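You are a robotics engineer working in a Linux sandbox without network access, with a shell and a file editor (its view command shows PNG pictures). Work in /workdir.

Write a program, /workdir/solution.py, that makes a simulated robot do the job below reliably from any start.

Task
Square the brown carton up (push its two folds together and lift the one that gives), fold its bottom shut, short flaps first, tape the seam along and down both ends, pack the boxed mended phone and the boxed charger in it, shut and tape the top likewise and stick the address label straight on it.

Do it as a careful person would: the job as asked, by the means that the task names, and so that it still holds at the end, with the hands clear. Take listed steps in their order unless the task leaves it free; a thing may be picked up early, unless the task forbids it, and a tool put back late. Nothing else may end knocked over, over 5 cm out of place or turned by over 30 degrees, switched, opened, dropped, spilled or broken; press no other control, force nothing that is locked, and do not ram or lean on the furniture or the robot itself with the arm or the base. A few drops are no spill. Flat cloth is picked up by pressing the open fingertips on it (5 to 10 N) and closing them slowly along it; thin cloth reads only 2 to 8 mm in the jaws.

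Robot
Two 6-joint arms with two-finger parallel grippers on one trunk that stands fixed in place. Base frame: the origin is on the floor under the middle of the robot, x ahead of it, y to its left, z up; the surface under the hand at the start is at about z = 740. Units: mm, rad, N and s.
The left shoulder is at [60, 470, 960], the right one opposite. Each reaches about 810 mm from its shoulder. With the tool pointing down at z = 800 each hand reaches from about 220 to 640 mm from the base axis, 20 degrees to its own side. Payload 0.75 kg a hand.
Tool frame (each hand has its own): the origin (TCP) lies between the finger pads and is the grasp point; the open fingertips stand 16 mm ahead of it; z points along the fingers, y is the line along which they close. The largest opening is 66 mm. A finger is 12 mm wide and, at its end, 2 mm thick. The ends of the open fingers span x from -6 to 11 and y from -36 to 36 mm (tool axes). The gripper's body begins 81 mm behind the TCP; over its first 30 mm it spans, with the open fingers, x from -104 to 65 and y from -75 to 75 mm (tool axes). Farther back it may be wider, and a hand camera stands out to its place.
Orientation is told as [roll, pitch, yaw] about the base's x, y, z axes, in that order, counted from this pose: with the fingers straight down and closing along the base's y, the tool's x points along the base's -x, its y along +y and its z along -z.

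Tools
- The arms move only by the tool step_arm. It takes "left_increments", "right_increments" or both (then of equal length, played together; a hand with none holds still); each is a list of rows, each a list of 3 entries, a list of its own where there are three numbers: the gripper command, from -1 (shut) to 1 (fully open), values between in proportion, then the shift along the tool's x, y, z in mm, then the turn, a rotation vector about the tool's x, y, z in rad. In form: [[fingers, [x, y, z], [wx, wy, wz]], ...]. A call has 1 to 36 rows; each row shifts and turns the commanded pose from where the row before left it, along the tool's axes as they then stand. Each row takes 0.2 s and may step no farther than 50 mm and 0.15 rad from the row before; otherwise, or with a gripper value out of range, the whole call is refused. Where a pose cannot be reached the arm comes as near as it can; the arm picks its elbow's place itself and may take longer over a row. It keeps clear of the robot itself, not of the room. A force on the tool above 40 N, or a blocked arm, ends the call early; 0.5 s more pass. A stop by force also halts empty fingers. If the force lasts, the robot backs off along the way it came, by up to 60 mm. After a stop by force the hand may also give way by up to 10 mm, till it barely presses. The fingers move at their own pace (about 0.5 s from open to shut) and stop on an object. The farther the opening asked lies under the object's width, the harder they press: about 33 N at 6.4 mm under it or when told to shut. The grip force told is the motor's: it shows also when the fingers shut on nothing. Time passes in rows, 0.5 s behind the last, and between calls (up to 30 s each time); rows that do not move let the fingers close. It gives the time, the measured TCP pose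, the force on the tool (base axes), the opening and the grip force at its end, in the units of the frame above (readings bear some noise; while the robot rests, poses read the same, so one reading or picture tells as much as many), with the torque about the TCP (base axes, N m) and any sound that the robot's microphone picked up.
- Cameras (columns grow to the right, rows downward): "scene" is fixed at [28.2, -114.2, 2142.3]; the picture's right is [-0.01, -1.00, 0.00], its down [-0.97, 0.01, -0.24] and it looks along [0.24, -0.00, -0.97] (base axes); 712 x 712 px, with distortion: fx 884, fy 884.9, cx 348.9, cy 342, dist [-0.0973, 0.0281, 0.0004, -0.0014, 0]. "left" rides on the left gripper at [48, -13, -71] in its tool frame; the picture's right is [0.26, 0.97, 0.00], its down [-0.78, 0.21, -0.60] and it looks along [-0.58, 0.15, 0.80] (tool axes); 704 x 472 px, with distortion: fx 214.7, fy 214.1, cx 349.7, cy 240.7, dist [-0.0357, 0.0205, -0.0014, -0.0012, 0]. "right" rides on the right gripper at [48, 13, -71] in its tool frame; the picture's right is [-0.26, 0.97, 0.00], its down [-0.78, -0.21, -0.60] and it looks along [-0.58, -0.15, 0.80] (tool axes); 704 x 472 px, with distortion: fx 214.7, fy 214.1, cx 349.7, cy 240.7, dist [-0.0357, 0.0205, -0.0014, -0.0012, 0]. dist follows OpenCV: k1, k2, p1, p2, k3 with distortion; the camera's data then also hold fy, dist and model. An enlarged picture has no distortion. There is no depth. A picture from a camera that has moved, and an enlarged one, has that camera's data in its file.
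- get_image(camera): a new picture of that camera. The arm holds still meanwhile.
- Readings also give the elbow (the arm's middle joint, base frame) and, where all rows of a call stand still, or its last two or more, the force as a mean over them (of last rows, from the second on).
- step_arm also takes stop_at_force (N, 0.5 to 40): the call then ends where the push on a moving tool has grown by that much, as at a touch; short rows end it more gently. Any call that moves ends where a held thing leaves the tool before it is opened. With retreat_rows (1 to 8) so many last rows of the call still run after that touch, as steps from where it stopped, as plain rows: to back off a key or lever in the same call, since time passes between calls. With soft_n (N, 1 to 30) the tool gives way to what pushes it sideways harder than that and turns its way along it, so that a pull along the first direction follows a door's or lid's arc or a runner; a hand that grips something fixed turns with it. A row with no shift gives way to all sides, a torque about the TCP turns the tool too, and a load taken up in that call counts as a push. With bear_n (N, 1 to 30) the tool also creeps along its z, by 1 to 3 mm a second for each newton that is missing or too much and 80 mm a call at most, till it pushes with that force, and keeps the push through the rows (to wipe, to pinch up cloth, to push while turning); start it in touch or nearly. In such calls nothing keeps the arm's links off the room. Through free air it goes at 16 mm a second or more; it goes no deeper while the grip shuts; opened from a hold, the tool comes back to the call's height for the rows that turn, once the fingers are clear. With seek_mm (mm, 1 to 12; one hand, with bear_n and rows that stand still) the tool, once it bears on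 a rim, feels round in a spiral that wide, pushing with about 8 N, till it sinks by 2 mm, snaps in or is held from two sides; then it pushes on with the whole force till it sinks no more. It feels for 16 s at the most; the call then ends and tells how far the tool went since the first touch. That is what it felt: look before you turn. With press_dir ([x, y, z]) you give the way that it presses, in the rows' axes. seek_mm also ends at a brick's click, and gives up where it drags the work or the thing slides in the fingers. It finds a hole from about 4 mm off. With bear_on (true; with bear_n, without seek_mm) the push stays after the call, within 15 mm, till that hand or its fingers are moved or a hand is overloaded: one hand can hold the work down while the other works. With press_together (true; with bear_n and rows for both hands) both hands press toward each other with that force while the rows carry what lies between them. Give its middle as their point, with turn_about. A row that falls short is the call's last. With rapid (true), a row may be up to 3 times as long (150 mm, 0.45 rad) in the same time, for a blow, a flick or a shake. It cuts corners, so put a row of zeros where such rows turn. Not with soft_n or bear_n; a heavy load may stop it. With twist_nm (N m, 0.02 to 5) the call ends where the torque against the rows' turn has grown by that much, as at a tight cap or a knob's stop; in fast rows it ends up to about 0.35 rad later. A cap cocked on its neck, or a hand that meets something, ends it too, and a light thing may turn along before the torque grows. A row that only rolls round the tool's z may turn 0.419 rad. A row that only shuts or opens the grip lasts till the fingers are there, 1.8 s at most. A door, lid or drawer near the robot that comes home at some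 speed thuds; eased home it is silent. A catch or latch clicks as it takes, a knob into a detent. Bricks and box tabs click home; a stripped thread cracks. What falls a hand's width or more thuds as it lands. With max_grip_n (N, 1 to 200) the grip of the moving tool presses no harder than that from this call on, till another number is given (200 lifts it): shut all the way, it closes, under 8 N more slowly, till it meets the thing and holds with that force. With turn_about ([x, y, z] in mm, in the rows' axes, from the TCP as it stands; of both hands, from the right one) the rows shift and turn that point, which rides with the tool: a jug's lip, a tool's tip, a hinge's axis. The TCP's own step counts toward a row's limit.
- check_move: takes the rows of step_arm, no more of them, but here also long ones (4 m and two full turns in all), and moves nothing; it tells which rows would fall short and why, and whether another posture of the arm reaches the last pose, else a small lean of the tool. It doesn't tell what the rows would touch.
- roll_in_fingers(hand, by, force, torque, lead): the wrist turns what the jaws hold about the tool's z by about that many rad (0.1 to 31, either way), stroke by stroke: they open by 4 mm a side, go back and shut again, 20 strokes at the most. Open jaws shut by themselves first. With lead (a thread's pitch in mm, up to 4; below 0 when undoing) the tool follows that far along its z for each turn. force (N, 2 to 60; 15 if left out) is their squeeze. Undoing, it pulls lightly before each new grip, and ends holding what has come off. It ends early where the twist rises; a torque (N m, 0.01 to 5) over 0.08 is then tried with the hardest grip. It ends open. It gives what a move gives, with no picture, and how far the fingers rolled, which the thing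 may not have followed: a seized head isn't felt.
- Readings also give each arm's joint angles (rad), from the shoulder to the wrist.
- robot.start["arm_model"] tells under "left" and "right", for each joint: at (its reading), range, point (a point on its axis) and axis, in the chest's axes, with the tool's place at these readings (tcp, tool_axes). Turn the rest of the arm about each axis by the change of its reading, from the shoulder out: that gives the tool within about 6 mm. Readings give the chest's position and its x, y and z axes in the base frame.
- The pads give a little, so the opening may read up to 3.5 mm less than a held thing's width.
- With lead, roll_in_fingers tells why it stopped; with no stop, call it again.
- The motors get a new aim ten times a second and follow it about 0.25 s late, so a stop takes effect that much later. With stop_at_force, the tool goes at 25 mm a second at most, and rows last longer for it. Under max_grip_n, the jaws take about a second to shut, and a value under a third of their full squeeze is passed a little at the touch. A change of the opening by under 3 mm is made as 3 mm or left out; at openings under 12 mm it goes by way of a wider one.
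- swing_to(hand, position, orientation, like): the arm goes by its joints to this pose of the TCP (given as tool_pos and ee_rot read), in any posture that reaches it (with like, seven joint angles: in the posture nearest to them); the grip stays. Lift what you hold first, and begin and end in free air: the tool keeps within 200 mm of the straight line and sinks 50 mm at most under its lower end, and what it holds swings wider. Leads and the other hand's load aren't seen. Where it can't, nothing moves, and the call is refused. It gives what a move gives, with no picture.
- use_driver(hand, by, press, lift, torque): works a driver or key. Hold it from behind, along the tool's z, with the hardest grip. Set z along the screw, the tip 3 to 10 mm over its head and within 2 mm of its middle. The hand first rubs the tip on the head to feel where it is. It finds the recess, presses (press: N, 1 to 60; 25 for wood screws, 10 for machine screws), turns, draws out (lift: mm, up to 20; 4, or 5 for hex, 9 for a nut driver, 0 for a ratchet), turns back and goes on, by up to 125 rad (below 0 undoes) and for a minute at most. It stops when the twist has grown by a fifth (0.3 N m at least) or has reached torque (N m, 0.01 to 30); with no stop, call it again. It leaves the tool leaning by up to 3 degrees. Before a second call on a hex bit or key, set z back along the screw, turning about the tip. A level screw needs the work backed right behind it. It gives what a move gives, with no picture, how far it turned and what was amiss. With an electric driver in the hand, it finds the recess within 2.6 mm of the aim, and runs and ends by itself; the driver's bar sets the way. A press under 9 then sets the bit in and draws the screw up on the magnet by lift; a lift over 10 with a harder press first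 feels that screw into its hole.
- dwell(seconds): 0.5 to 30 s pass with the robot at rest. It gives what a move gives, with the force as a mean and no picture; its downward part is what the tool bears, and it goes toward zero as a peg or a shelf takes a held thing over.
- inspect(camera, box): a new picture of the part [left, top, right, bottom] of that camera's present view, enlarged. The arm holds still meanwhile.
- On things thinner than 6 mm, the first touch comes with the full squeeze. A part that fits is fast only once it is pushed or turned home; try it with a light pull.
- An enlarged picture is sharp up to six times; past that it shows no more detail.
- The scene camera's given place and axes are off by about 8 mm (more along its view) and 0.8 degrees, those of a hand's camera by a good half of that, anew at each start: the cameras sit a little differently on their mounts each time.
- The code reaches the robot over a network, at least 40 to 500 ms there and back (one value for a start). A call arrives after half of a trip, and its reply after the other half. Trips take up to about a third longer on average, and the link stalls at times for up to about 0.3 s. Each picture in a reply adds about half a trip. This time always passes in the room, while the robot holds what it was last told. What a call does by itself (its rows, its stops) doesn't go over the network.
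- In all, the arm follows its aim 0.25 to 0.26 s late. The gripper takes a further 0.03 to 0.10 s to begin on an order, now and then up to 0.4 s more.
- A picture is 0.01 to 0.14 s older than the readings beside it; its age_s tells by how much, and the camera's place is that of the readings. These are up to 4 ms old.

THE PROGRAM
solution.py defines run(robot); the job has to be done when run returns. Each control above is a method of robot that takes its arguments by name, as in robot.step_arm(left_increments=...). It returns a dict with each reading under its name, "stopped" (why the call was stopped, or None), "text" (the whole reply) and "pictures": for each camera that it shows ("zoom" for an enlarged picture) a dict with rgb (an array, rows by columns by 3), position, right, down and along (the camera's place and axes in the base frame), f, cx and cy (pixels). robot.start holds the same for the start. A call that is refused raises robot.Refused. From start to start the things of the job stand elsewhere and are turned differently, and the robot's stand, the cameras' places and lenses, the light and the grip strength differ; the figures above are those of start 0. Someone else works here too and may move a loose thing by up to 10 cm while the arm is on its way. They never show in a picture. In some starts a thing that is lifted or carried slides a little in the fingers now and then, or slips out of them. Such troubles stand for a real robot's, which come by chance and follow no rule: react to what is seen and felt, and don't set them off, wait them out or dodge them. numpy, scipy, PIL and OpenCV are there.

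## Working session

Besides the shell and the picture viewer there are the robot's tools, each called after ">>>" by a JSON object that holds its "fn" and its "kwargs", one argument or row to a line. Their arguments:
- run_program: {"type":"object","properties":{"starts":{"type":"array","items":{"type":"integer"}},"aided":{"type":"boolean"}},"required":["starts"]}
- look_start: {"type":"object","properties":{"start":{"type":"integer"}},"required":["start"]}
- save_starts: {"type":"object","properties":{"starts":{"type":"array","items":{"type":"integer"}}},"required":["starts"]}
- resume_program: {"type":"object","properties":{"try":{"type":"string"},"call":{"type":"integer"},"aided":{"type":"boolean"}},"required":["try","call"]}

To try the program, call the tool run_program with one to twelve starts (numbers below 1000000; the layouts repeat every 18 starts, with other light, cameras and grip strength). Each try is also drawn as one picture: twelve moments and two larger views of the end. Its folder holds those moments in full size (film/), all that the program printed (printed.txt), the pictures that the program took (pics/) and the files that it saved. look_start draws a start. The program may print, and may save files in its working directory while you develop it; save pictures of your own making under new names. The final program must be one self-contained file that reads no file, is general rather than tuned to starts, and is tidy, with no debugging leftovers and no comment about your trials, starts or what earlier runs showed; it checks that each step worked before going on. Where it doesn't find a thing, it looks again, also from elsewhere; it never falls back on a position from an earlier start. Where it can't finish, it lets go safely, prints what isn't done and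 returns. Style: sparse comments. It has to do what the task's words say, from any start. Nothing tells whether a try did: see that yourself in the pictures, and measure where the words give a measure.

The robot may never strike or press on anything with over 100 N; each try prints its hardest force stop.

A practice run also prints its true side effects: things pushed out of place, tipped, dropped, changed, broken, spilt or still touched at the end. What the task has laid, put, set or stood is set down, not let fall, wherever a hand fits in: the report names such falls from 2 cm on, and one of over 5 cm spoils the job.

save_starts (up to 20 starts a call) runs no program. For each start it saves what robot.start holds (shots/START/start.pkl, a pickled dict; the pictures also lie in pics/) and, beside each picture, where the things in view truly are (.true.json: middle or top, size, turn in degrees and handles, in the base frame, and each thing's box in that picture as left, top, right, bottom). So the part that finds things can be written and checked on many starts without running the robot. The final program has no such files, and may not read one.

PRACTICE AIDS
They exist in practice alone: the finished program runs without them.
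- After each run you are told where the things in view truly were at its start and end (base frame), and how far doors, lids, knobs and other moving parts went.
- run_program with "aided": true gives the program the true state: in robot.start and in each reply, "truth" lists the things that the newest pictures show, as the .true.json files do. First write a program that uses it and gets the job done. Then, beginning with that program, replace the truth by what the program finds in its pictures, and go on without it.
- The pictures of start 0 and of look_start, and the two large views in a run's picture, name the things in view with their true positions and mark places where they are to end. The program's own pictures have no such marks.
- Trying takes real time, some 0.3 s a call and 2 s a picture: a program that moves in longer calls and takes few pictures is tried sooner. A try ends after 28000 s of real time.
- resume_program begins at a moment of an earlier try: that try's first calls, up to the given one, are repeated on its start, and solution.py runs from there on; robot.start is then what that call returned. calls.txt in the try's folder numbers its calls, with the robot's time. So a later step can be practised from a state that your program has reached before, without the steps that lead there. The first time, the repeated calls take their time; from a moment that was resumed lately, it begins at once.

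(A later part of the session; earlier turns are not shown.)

View /workdir/runs/111_start59/film.png

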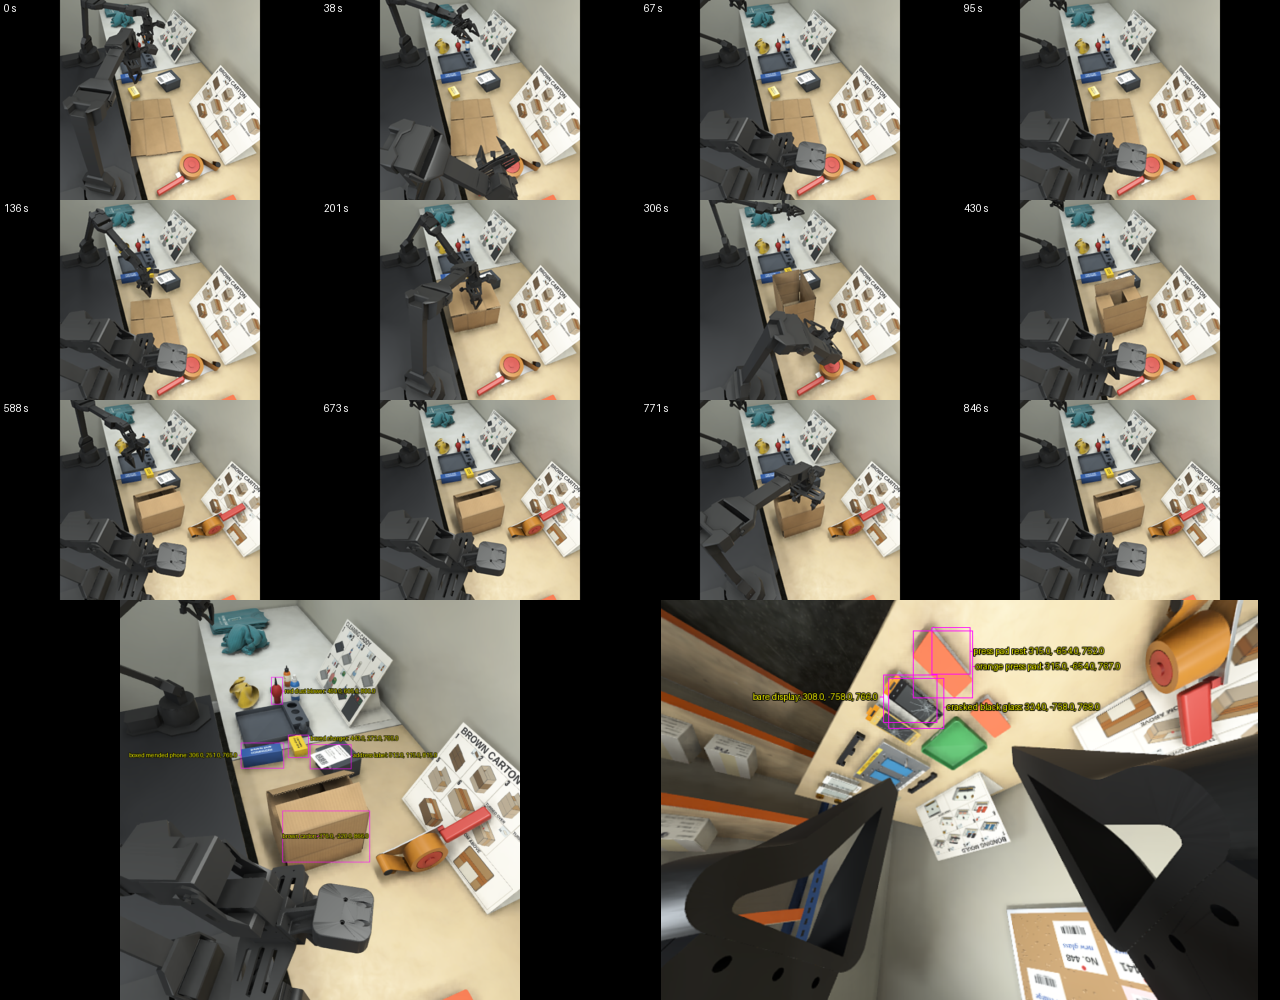

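```bash
cd /workdir; ls; wc -l src/*.py
```

```text
__pycache__
b.sh
dev
final_105.py
mont.py
pics
runs
shots
solution.py
src
start0
   508 src/a_base.py
   169 src/b_cal.py
   332 src/c_things.py
   258 src/d_plan.py
   168 src/e_fit.py
   382 src/f_sight.py
   650 src/g_job.py
  2467 total
```

```bash
cd /workdir; cat src/g_job.py
```

```text
# --------------------------------------------------------------------- job

TRIES = 6


class Job:
    """The steps. Each one looks first and checks last, so that it can be tried again."""

    def __init__(self, robot):
        self.rig = Rig(robot)
        self.left, self.right = self.rig.arm.values()
        self.sight = Sight(self.rig)
        self.held_gun = self.held_item = self.held_label = self.grasp = self.sealed = None
        self.charger_end, self.label_skew = 1, 0

    def steps(self):
        return [('find the things', self.survey),
                ('make room', self.clear_away),
                ('square the carton up', self.square_up),
                ('stand it bottom up', self.stand_up),
                ('fold the short bottom flaps', lambda: self.fold_shorts(self.spots.stood)),
                ('turn it for taping', lambda: self.swivel('right', 0, self.spots.bottom, 90)),
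                ('fold the long bottom flaps', lambda: self.fold_longs(self.spots.bottom)),
                ('tape the bottom', lambda: self.tape(self.spots.bottom)),
                ('put the tape gun back', lambda: self.restore_gun(self.at_home)),
                ('turn it over', self.turn_over),
                ('spread the top flaps', self.spread),
                ('turn it for packing', lambda: self.swivel('left', 1, self.spots.pack.facing(90), 90)),
                ('pack the charger', lambda: self.pack('charger')),
                ('pack the phone', lambda: self.pack('phone')),
                ('fold the short top flaps', lambda: self.fold_shorts(self.spots.pack)),
                ('turn it for taping', lambda: self.swivel('left', 1, self.spots.top, -90)),
                ('fold the long top flaps', lambda: self.fold_longs(self.spots.top)),
                ('tape the top', lambda: self.tape(self.spots.top)),
                ('stick the label on', self.label),
                ('put the tape gun back', lambda: self.restore_gun(self.at_home))]

    def attempt(self, step):
        for tries_left in range(TRIES)[::-1]:
            try:
                return step()
            except (Failed, ValueError) as reason:
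                print('Trying again:' if tries_left else 'Giving up:', reason)
                self.withdraw()
        if self.held_label:
            self.return_label()
        raise Failed('too many tries')

    def withdraw(self):
        """Backs off, puts down what is held and parks the arms."""
        for side, arm in self.rig.arm.items():
            if np.allclose(arm.q_aim, PARK[side]):
                continue
            with suppress(Failed):
                if arm.load is not None and arm.gap < 10 and not self.held_label:
                    self.released(side)
                if arm.load is None and arm.gap > 2 and arm.aim.grip == -1:
                    self.rig.fingers(side, min(1.0, (arm.gap + 25) / 33 - 1))
                self.rig.go(side, moved(arm.aim, -arm.aim.R[:, 2] * 30 * (arm.load is None) + Z * 10),
                            moved(arm.aim, Z * 80), step=12)
        for _ in range(2):
            with suppress(Failed):
                if self.held_gun:
                    self.rig.park('left')
                    self.return_gun()
                if self.held_item:
                    self.set_down(self.places[self.held_item[0]])
                return self.rig.park()

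    def released(self, side):
        self.rig.arm[side].empty()
        if side == 'right':
            self.held_gun = None
        else:
            self.held_item = self.held_label = None

    def note(self, carton):
        self.carton, self.rig.hull = carton, carton.hull()
        return carton

    def look(self, **expected):
        """The carton as it is seen with both arms out of the way."""
        self.note(self.carton._replace(**expected))
        self.rig.park()
        return self.note(self.sight.carton(self.carton))

    def survey(self):
        layout = self.sight.survey()
        self.planner = Planner(self.rig, layout)
        self.spots, self.places = self.planner.arrange()
        self.rig.boxes = self.planner.boxes
        self.rig.boxes.update(layout.items)
        self.gun, self.gun_home, self.feeder = layout.gun, layout.gun, layout.label
        self.note(layout.flat)

    # ------------------------------------------------------------ the items

    def find(self, name):
        self.rig.park()
        self.rig.boxes[name] = self.sight.item(name, self.rig.boxes[name])
        return self.rig.boxes[name]

    def nudge(self, side, name, way):
        self.rig.enter(side, way)
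        self.sight.confirm(name, side)
        self.rig.go(side, *way[1:], step=10)

    def fetch(self, name, item):
        """Takes an item from the table, after dragging it clear if the fingers have no room."""
        for _ in range(2):
            if self.planner.grasp(name, item, [self.rig.hull], ALL_GRASPS)[1] > 3:
                self.nudge('left', name, self.planner.pulling(name, item, self.rig.hull))
                item = self.find(name)
        self.pick(name, item, [self.rig.hull])

    def pick(self, name, item, around, hover=70):
        rig = self.rig
        rig.boxes[name] = item
        self.grasp, cost = self.planner.grasp(name, item, around)
        if cost > 3 and norm(item.centre - self.places[name].centre) > 15:
            self.grasp = self.planner.grasp(name, item, around, ALL_GRASPS)[0]
        at, held = item_grasp(item, *self.grasp)
        rig.enter('left', [moved(at, Z * hover), at])
        self.sight.confirm(name, 'left')
        rig.go('left', at, step=12)
        width = rig.fingers('left', -1.0, 25) + 1
        half = min(item.half, item.half[[0, 2, 1]], key=lambda half: abs(2 * half[1] - width))  # the grip tells its face
        if abs(2 * half[1] - width) > 5:
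            raise Failed(f'the {name} was not gripped')
        rig.boxes[name], held = item._replace(half=half), held._replace(p=held.p + at.R[2] * (half - item.half)[2])
        self.held_item, self.left.load = (name, held), box_balls(held, half)
        rig.go('left', moved(self.left.aim, Z * hover), step=10)
        self.check_grip()

    def check_grip(self):
        if self.left.gap < 20:
            name = self.held_item[0]
            self.released('left')
            raise Failed(f'the {name} slipped out')

    def measure_item(self):
        self.check_grip()
        name, held = self.held_item
        half = self.rig.boxes[name].half
        held = self.sight.held_item(held, half)
        self.held_item, self.left.load = (name, held), box_balls(held, half)
        return held

    def set_down(self, place):
        rig, (name, held) = self.rig, self.held_item
        way_round = self.planner.grasp(name, place, [rig.hull], [(k, self.grasp[1]) for k in (0, 180)])[0][0]
        half = rig.boxes[name].half
        centre, axes, _ = rig.boxes[name] = Box(vec(*place.centre[:2], TABLE + half[2]), place.R @ turn(Z, way_round), half)
        rig.enter('left', [item_pose(centre + Z * height, axes, held) for height in (45, 0)])
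        held = self.measure_item()
        rig.go('left', item_pose(centre + Z * 15, axes, held), item_pose(centre, axes, held), step=8)
        rig.fingers('left', 1.0)
        self.released('left')
        rig.go('left', moved(self.left.aim, Z * 70))

    def clear_away(self):
        """Sets aside the items that lie where the work is done."""
        for name in ('phone', 'charger'):
            item, place = self.find(name), self.places[name]
            if norm(item.centre - place.centre) < 15:
                continue
            if any(gaps_to([self.rig.boxes[other]], outline(place, 10))[0] < 15 for other in ITEMS if other != name):
                place = self.places[name] = self.planner.parking(name, item, self.spots.pack)
            if place is not item:
                self.fetch(name, item)
                self.set_down(place)
                if norm(self.find(name).centre - place.centre) > 15:
                    raise Failed(f'the {name} is not where it was put')

    def lower_in(self, carton, middle, along, fall, tilt):
        """Lowers the held item between the flaps, and takes it to its place above the floor."""
        rig, aside = self.rig, 1
        height = FLOOR + rig.boxes[self.held_item[0]].half[2] - carton.level

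        def pose(along, up, tilt=0):
            return item_pose(carton.at(along, aside, height + up),
                             turn(carton.v, -tilt) @ turn(Z, carton.az + 90), self.held_item[1])

        rig.enter('left', [pose(middle, 190), pose(along, fall, tilt)])
        self.measure_item()
        rig.go('left', pose(middle, 185), step=12)
        for _ in range(3):
            rig.go('left', pose(middle, 120), step=12)
            self.measure_item()
            rig.go('left', pose(middle, 112), pose(middle, 76), step=10)
            slope = (self.left.R @ self.measure_item().R)[2, 0]
            if abs(slope) < 0.1:
                break
            aside -= 4 * np.sign(slope)  # the higher end has caught on the rim
        else:
            rig.go('left', pose(middle, 185), step=12)
            raise Failed('the item catches on the rim')
        rig.go('left', pose(middle, fall + 12), pose(along, fall, tilt), step=10)
        way_out = pose(along, fall + 25, tilt), pose(middle, 150), pose(middle, 185)
        rig.fingers('left', 0.85)
        self.released('left')
        rig.go('left', *way_out, step=12)

    def misfit(self, name, item, carton):
        """Whether the item is not in the carton, or lies where the phone has to go."""
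        if item is None or name == 'phone':
            return item is None
        self.charger_end = np.sign((item.centre - carton.at(0)) @ carton.u)
        return (self.charger_end * (outline(item)[:, :3] - carton.at(0)) @ carton.u).min() < 3

    def pack(self, name):
        rig, carton = self.rig, self.settle(self.spots.pack, 35)
        item = self.sight.inside(name, carton)
        if self.misfit(name, item, carton):
            if item:
                self.pick(name, item, standing_shape(carton).boxes, 170)
            else:
                self.fetch(name, self.find(name))
            if self.grasp[1] > 12:
                self.set_down(self.places[name])
                raise Failed(f'the {name} had to be fetched nearer first')
            middle = -18 * self.charger_end
            self.lower_in(carton, *((middle, middle, 2, 0) if name == 'phone' else (-18, 38, 12, 6)))
            carton = self.look()
            if self.misfit(name, self.sight.inside(name, carton), carton):
                raise Failed(f'the {name} is not in its place in the carton')
        rig.boxes.pop(name, None)

    # ----------------------------------------------------------- the carton

    def slide(self, flat, goal):
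        rig, grasp = self.rig, self.planner.drag_grasp(flat, goal)[0]
        way = [drag_poses(flat.towards(goal, t), grasp, 0, 7) for t in np.linspace(0, 1, 4)]
        hover = 40 + 2 * flat.hull().half[2]
        rig.enter_both([drag_poses(flat, grasp, hover)] + way)
        self.sight.confirm('carton')
        self.note(goal)
        rig.both(drag_poses(flat, grasp, 8), way[0], step=15)
        rig.both(*way, step=10)
        rig.both(drag_poses(goal, grasp), drag_poses(goal, grasp, hover), step=15)

    def settle(self, spot, tolerance):
        """The carton as it is seen, after it has been brought to its spot if it was off it."""
        for _ in range(3):
            carton = self.note(self.look().facing(spot.az))
            if carton.off(spot) < tolerance or isinstance(carton, Lying) and carton.angle > 50:
                return carton
            if isinstance(carton, Lying):
                self.slide(carton, spot)
            else:
                self.carry(next(shifting_way(carton, spot)), carton.towards(spot, 1))
            tolerance += 6
        raise Failed('the carton could not be brought to its place')

    def feel_heights(self, poses):
        """Rests both hands on known levels, and puts the arms' heights right by them."""
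        rig = self.rig
        for _ in range(3):
            rig.both([moved(pose, Z * 25) for pose in poses], [moved(pose, Z * 8) for pose in poses])
            rig.both([Pose(pose.p - Z * 5, pose.R, pose.grip, -Z * 3) for pose in poses], step=3)
            errors = [(pose.p - arm.p + (pose.R - arm.R) @ vec(0, -33 * (pose.grip > 0), TIP))[2]
                      for pose, arm in zip(poses, rig.arm.values())]
            rig.both([moved(pose, Z * 20) for pose in poses])
            for arm, error in zip(rig.arm.values(), errors):
                arm.shift += Z * error  # in place: the hand's camera shares it
            if max(errors) < 3:
                return
        raise Failed('the table is not where it was expected')

    def raise_walls(self, flat):
        rig, mount = self.rig, self.planner.fold_mount(flat)[0]
        rest = [k for k in RAISING if k[0] > flat.angle + 2]

        def poses(*k):
            return fold_poses(flat, *k, mount)

        left, right = apart = poses(flat.angle, -20, 28, 12)
        rig.enter_both([(moved(left, Z * 70), moved(right, Z * 60)), apart] + [poses(*k) for k in rest[::3]])
        self.sight.confirm('carton')
        if flat.angle == FLAT_ANGLE:
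            self.feel_heights((left, moved(right, Z * 2.4 - flat.u * 185)))
        rig.both((moved(left, Z * 20), moved(right, Z * 20)))
        rig.both(apart, poses(flat.angle, -4, 28, 12), step=6)
        squeeze = np.interp(flat.angle, *np.transpose(RAISING)[:2])
        rig.both(poses(flat.angle, squeeze, 28, 12), step=4)
        rig.both(*[poses(*k) for k in rest], step=8)
        rig.go('right', *[top_pose(flat, 88, *k, 1.0) for k in ((13, -6), (9, 0), (8, 5), (8, 12))], step=4, twist=0.04)
        error = 9 - self.right.lag()[2]
        if error > 2.5:
            self.right.shift += Z * error
            rig.go('right', self.right.aim)
            if self.right.lag()[2] < 3.5:
                self.right.shift -= Z * error
                raise Failed('the walls did not rise')
        rig.go('left', moved(self.left.aim, Z * 10 - flat.u * 10), moved(self.left.aim, Z * 100 - flat.u * 60),
               moved(self.left.aim, Z * 170 - flat.u * 140))
        rig.go('right', top_pose(flat, 100, 10, 12, 1.0), step=6)
        rig.go('right', *[top_pose(flat, 100, 10, 12, grip) for grip in np.linspace(0.8, -0.6, 8)], step=2)
        rig.go('right', top_pose(flat, 100, 10, 0), top_pose(flat, 100, 10), twist=0.05)

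    def lean_walls(self, flat, start, end):
        """Bends the walls past square and holds them there, since the folds spring back."""
        rig = self.rig
        rig.go('right', *[top_pose(flat, angle, 8) for angle in np.linspace(start, end, 10)], step=8)
        rig.dwell(25)
        rig.go('right', *[top_pose(flat, angle, 3) for angle in np.linspace(end, 100, 6)], step=8)
        rig.go('right', top_pose(flat, 92, 0), top_pose(flat, 88, -15), step=5)
        rig.go('right', moved(self.right.aim, Z * 60))
< truncated lines 311-328 >
...], step=5)
        rig.both(*way[4:-3], step=15, twist=0.08)
        rig.both(*way[-3:-1], step=5)
        rig.both(way[-1], step=12)

    def stand_up(self):
        tube = self.look()
        if isinstance(tube, Lying):
            self.carry(next(standing_way(tube, self.spots.stood)), self.spots.stood)
        if not isinstance(self.look(), Standing):
            raise Failed('the carton does not stand')

    def start_flaps(self, carton, poses, angles, light=False):
        """Bends in each open flap while the other hand backs the wall, or the flap above it if the carton would tip."""
        def pair(k, angle, off, back):
            backing = (max(angles[1 - k], 20 * k) + 8, 18) if light else (0, -12)
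            return [poses(carton, angle, 46, off)[i] if i == k else poses(carton, *backing, back)[i] for i in (0, 1)]

        for k, start in enumerate(angles):
            if start < 20:
                self.rig.both(pair(k, start, 30, 40), pair(k, start, 14, 10), step=20)
                self.rig.both(*[pair(k, angle, 0, 0) for angle in np.linspace(start, 55, 6)], step=6)
                self.rig.both(pair(k, 20, 15, 15), pair(k, 0, 40, 45), step=15)

    def fold_shorts(self, spot):
        rig, carton = self.rig, self.settle(spot, 35)
        rig.enter_both([short_poses(carton, 0, 60, 35), short_poses(carton, 90), short_poses(carton, 170)])
        self.sight.confirm('carton')
        self.start_flaps(carton, short_poses, carton.shorts)
        rig.both(short_poses(carton, 0, 40, 15))
        rig.both(*[short_poses(carton, angle) for angle in np.linspace(0, 175, 17)], step=12)
        rig.dwell(25)
        rig.both(*[short_poses(carton, angle) for angle in np.linspace(175, 70, 8)], short_poses(carton, 30, 120, 20), step=20)
        if min(self.look(shorts=(93, 93)).shorts) < 78:
            raise Failed('a short flap has sprung back')

    def swivel(self, side, flap, goal, by):
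        rig = self.rig
        carton = self.note(self.look().facing(goal.az - by / 2))
        if carton.off(goal) > 15:
            mount = self.planner.swivel_mount(side, carton, goal, flap)[0]

            def pose(t, height, grip=-1.0, along=0):
                return swivel_pose(carton, goal, flap, mount, t, height, grip, along)[0]

            way = [pose(t, 1) for t in np.linspace(0, 1, 8)]
            rig.enter(side, [pose(0, 60, 0.0)] + way)
            self.sight.confirm('carton')
            rig.go(side, pose(0, 0, 0.0))
            if rig.fingers(side, -1.0, 20 if 'phone' in rig.boxes else 200) < 1:
                raise Failed('the flap was not gripped')
            self.note(carton.towards(goal, 1))
            rig.go(side, *way, step=12, twist=0.08)
            if side == 'right':  # the drag skews the untaped walls: go through their play and halfway back
                rig.go(side, pose(1, 1, along=16), step=4)
                rig.go(side, pose(1, 1, along=9), step=2)
            rig.fingers(side, 0.0)
            rig.go(side, moved(rig.arm[side].aim, -rig.arm[side].aim.R[:, 2] * 60))
            if self.look().off(goal) > 20:
                raise Failed('the carton did not follow the hand')

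    def fold_longs(self, spot):
        rig, carton = self.rig, self.settle(spot, 35)
        rig.enter_both([long_poses(carton, min(carton.longs), 55, 45), long_poses(carton, 0, -12), long_poses(carton, 90)])
        self.sight.confirm('carton')
        self.start_flaps(carton, long_poses, carton.longs[::-1], carton.level == RIM_ON_FLAPS)
        rig.both(long_poses(carton, 10, 46, 15))
        rig.both(*[long_poses(carton, angle) for angle in np.linspace(10, 100, 10)], step=8)
        rig.dwell(20)
        rig.both(*[long_poses(carton, angle) for angle in (80, 60, 40)], long_poses(carton, 30, 90, 40), step=15)
        if min(self.look(longs=(53, 53)).longs) < 36:
            raise Failed('a long flap did not fold')

    def turn_over(self):
        if self.look().level == RIM_ON_FLAPS:
            carton = self.settle(self.spots.taped, 25)
            self.carry(next(flipping_way(carton, self.spots.flipped)), self.spots.flipped)
        if self.look().level != RIM_UPRIGHT:
            raise Failed('the carton is not upright')

    def spread(self):
        rig, carton = self.rig, self.settle(self.spots.flipped, 35)
        way = [splay_poses(carton, *k) for k in SPLAYING]
        rig.enter_both(way)
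        self.sight.confirm('carton')
        rig.both(*way[1:3], step=12)
        rig.both(*way[3:7], step=8)
        rig.both(*way[7:], step=12)
        if max(self.look(longs=SPLAYED).longs) > -8:
            raise Failed('a long flap did not stay open')

    # ------------------------------------------------------------- the tape

    def find_gun(self):
        self.rig.park()
        self.gun = self.sight.gun(self.gun)
        self.rig.boxes.update(gun_boxes(self.gun))
        return self.gun

    def at_home(self, gun, _):
        return (norm(gun.p + gun.R @ ROLL - self.gun_home.p - self.gun_home.R @ ROLL) < 35
                and norm(rotvec(gun.R.T @ self.gun_home.R)) < 0.25)

    def restore_gun(self, good):
        """Brings the gun towards its place, however it has come to lie, until it lies well enough."""
        rig, planner = self.rig, self.planner
        for _ in range(5):
            gun = self.find_gun()
            if good(gun, rig.hull):
                return
            way, cost = planner.leading(gun, rig.hull)
            if cost > 5 + planner.leading(self.gun_home, rig.hull)[1]:
                self.nudge('right', 'gun', planner.dragging(gun, rig.hull))
            elif on_edge(gun):
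                self.lead_gun(way, 33, 200)
            else:
                self.lead_gun(way, 22, 18)
                self.gun = self.gun_home
        raise Failed('the tape gun could not be brought to its place')

    def lead_gun(self, way, width, force):
        rig = self.rig
        rig.enter('right', [moved(way[0], Z * 80)._replace(grip=0.7)] + way)
        self.sight.confirm('gun', 'right')
        rig.go('right', way[0], step=15)
        if abs(rig.fingers('right', -1.0, force) - width) > 5:
            raise Failed('the tape gun was not gripped')
        rig.go('right', *way[1:], step=12)
        rig.fingers('right', 0.7)
        rig.go('right', moved(self.right.aim, -self.right.aim.R[:, 2] * 80))

    def take_gun(self):
        rig, way = self.rig, lift_way(self.gun)
        rig.enter('right', [moved(way[0], Z * 80)._replace(grip=1.0)] + way)
        self.sight.confirm('gun', 'right')
        rig.go('right', moved(way[0], Z * 25), way[0], step=15)
        if abs(rig.fingers('right', -1.0) - 22) > 5:
            raise Failed('the tape gun was not gripped')
        self.held_gun, self.right.load = SQUARE_HOLD, gun_balls()
        rig.go('right', *way[1:7], step=12)
        rig.go('right', *way[7:], step=15)
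        self.right.weight = GUN_WEIGHT
        self.measure_gun()

    def measure_gun(self):
        if self.right.gap < 10:
            self.released('right')
            raise Failed('the tape gun slipped out')
        held = self.held_gun = self.sight.held_gun(self.held_gun)
        self.right.point, self.right.load = held.p + held.R @ ROLLER, gun_balls(held)

    def return_gun(self):
        rig = self.rig
        rig.boxes.update(gun_boxes(self.gun_home))
        rig.enter('right', lift_way(self.gun_home, LOWERING, self.held_gun))
        self.measure_gun()
        way = lift_way(self.gun_home, LOWERING, self.held_gun)
        rig.go('right', *way[:3], step=15)
        self.right.weight = 2.5
        rig.go('right', *way[3:], step=12)
        self.measure_gun()
        rig.go('right', lift_way(self.gun_home, LOWERING, self.held_gun)[-1], step=5, twist=0.05)
        rig.fingers('right', 1.0)
        self.released('right')
        self.gun = self.gun_home
        rig.go('right', moved(self.right.aim, Z * 90))

    def roll(self, *keys, push=ZERO, **options):
        self.rig.go('right', *[self.roller_pose(key, push) for key in keys], **options)

    def roller_pose(self, key, push):
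        """Where the forearm would reach its stop, the gun is turned a little off the seam."""
        for yaw in range(9):
            pose = roller_pose(self.carton, self.held_gun, *key, push=push, yaw=yaw)
            if joint_margin(self.right.inverse(pose, self.right.q_aim)) > 0.04:
                break
        return pose

    def tape_wall(self, end, keys):
        """Rolls along an end wall. The gun gives in the fingers, so the hand wrings it until it presses hard enough."""
        press = -self.carton.u * end * 5
        self.roll((end * 134, *keys[0]), step=10)
        self.measure_gun()
        self.roll((end * 134, *keys[0]), (end * 126, *keys[0]), step=5)
        self.rig.hears('rip')
        for wring in -end * np.arange(0, 28, 3):
            self.roll((end * 124, *keys[0], wring), push=press)
            if -end * self.right.torque @ self.carton.v > 0.92:
                break
        self.roll(*[(end * 124, *key, wring) for key in keys[1:]], push=press, step=4)
        if not self.rig.hears('rip'):
            raise Failed('no tape was laid on the end wall')
        return wring

    def tape_seam(self):
        rig, carton, up = self.rig, self.carton, 15.0
        self.roll((128, -7, 0), (128, 26, 0), (106, 26, 0), step=6, twist=0.07)
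        self.measure_gun()
        for along in (106, 106, 82, 58, 34, 34, 10, -14, -38, -62, -86, -106):
            self.roll((along, up, np.interp(along, (-108, -10, 30, 106), (22, 12, 3, 0))), push=-Z * 7.5, step=6)
            up = np.clip(up + 0.8 * self.right.lag()[2], 0, 24)
            if along == 34 and self.left.aim.push[2] > -19:
                rig.go('left', hold_pose(carton, 25), hold_pose(carton, 20, aside=True),
                       hold_pose(carton, 0, 20, True), step=10)
        self.roll((-108, up + 3, 22), (-122, up + 3, 45), (-133, 3, 62), step=5, twist=0.07)

    def cut_tape(self, wring):
        self.rig.hears('snap')
        for tilt in (50, 46, 42, 38, 34, 30):
            self.roll((-124 - 0.4 * max(0, 40 - tilt), -49, tilt, wring), push=self.carton.u * 4)
            if self.rig.hears('snap'):
                break
        self.roll((-128, -49, tilt, wring / 2), (-142, -40, 40, wring / 2), (-150, 40, 55), step=10)

    def tape(self, spot):
        if self.sealed != spot:
            self.restore_gun(self.planner.liftable)
            self.lay_tape(self.settle(spot, 22))
            self.sealed = spot
            self.return_gun()
            self.rig.go('left', hold_pose(self.carton, 40, aside=True), step=10)
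        if not self.sight.taped(self.look()):
            self.sealed = None
            raise Failed('the tape does not cover the seam')

    def lay_tape(self, carton):
        rig = self.rig
        rig.enter('left', [hold_pose(carton, 58), hold_pose(carton), hold_pose(carton, aside=True)])
        self.sight.confirm('carton')
        rig.go('left', hold_pose(carton, 40), hold_pose(carton, 0, 17), step=8)
        self.note(carton._replace(longs=SHUT))
        self.take_gun()
        rig.enter('right', [roller_pose(carton, self.held_gun, *k) for k in [(148, -25, 0)] + TAPING])
        self.measure_gun()
        self.tape_wall(1, [(-51, 0), (-7, 0)])
        self.tape_seam()
        self.cut_tape(self.tape_wall(-1, [(-16, 63), (-30, 61), (-48, 56)]))

    # ------------------------------------------------------------ the label

    def feeder_pose(self, *key):
        return label_pose(self.feeder.p, self.feeder.R[:, 0], self.label_skew, *key)

    def take_label(self):
        rig, pose = self.rig, self.feeder_pose
        self.feeder = self.sight.label(self.feeder)
        rig.boxes.update(feeder_boxes(self.feeder))
        if not self.label_waits():
            raise Failed('there is no label on the feeder')
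        rig.enter('left', [pose(-30, 50, 30, 0.0), pose(-15, 0, 15), pose(15, 0, 15), pose(-20, 70, 15)])
        self.sight.confirm('label', 'left')
        rig.go('left', pose(-25, 10, 18), pose(-15, 0, 15), step=15)
        rig.go('left', pose(15, -0.5, 15), step=8)
        rig.fingers('left', -1.0, 20)
        self.held_label, self.left.load = True, vec((0, 0, TIP + 35, 80))
        rig.go('left', pose(12, 10, 15), pose(0, 30, 15), step=4)
        rig.go('left', pose(-20, 70, 15), step=8)
        rig.go('left', pose(-20, 130, 15))

    def return_label(self):
        rig, pose = self.rig, self.feeder_pose
        rig.enter('left', [pose(15, 115, 24), pose(15, 5, 24)])
        rig.go('left', pose(15, 5, 24), pose(15, 5, 24, 0.0), pose(-30, 25, 24), step=6)
        self.released('left')
        rig.park()

    def label_waits(self):
        return self.sight.label_at(self.feeder.p, azimuth(self.feeder.R[:, 0])) is not None

    def stick_label(self, carton):
        if not self.held_label:
            self.label_skew = self.planner.label_skew(carton)[0]
            self.take_label()
        rig, skew, slid = self.rig, self.label_skew, ZERO

        def pose(depth, height, grip=None):
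            return label_pose(carton.at(-slid[0], LABEL_ASIDE - slid[1], CARD), heading(carton.az - slid[2]),
                              skew, depth, height, 24, grip)

        def dab(along):
            rig.go('right', dab_pose(carton, along, LABEL_ASIDE, 20), dab_pose(carton, along, LABEL_ASIDE, 4))
            rig.go('right', dab_pose(carton, along, LABEL_ASIDE, 0, 8), step=3)

        rig.enter('left', [pose(15, 115), pose(15, 5)])
        self.sight.confirm('carton')
        seen = self.sight.held_label(skew)
        if seen is not None:
            slid = seen - np.clip(seen, (-4, -4, -4), (6, 4, 2))
        elif self.label_waits():
            self.released('left')
            raise Failed('the label was not gripped')
        rig.go('left', pose(15, 80))
        rig.go('left', pose(15, 45), pose(15, 5), step=6)
        rig.enter('right', [dab_pose(carton, along, LABEL_ASIDE, 50) for along in (40, -40)])
        dab(40)
        rig.go('left', pose(15, 8, -0.6))
        self.released('left')
        rig.dwell(1)
        rig.go('left', pose(-20, 16), step=5)
        rig.go('left', pose(-60, 70))
        for along in (0, -40):
            rig.go('right', moved(self.right.aim, Z * 20))
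            dab(along)
        rig.go('right', moved(self.right.aim, Z * 60))

    def label(self):
        self.stick_label(self.settle(self.spots.top, 150 if self.held_label else 35))
        carton = self.look().facing(0)
        az = self.sight.label_at(carton.at(0, LABEL_ASIDE, CARD), carton.az)
        if az is None or abs(az - carton.az) > 6:
            raise Failed('the label is not on straight')


def run(robot):
    job = Job(robot)
    steps = job.steps()
    for k, (_, step) in enumerate(steps):
        try:
            job.attempt(step)
        except Failed:
            print('Not done:', '; '.join(what for what, _ in steps[k:]))
            return
    print('The carton is packed, taped and labelled.')
```

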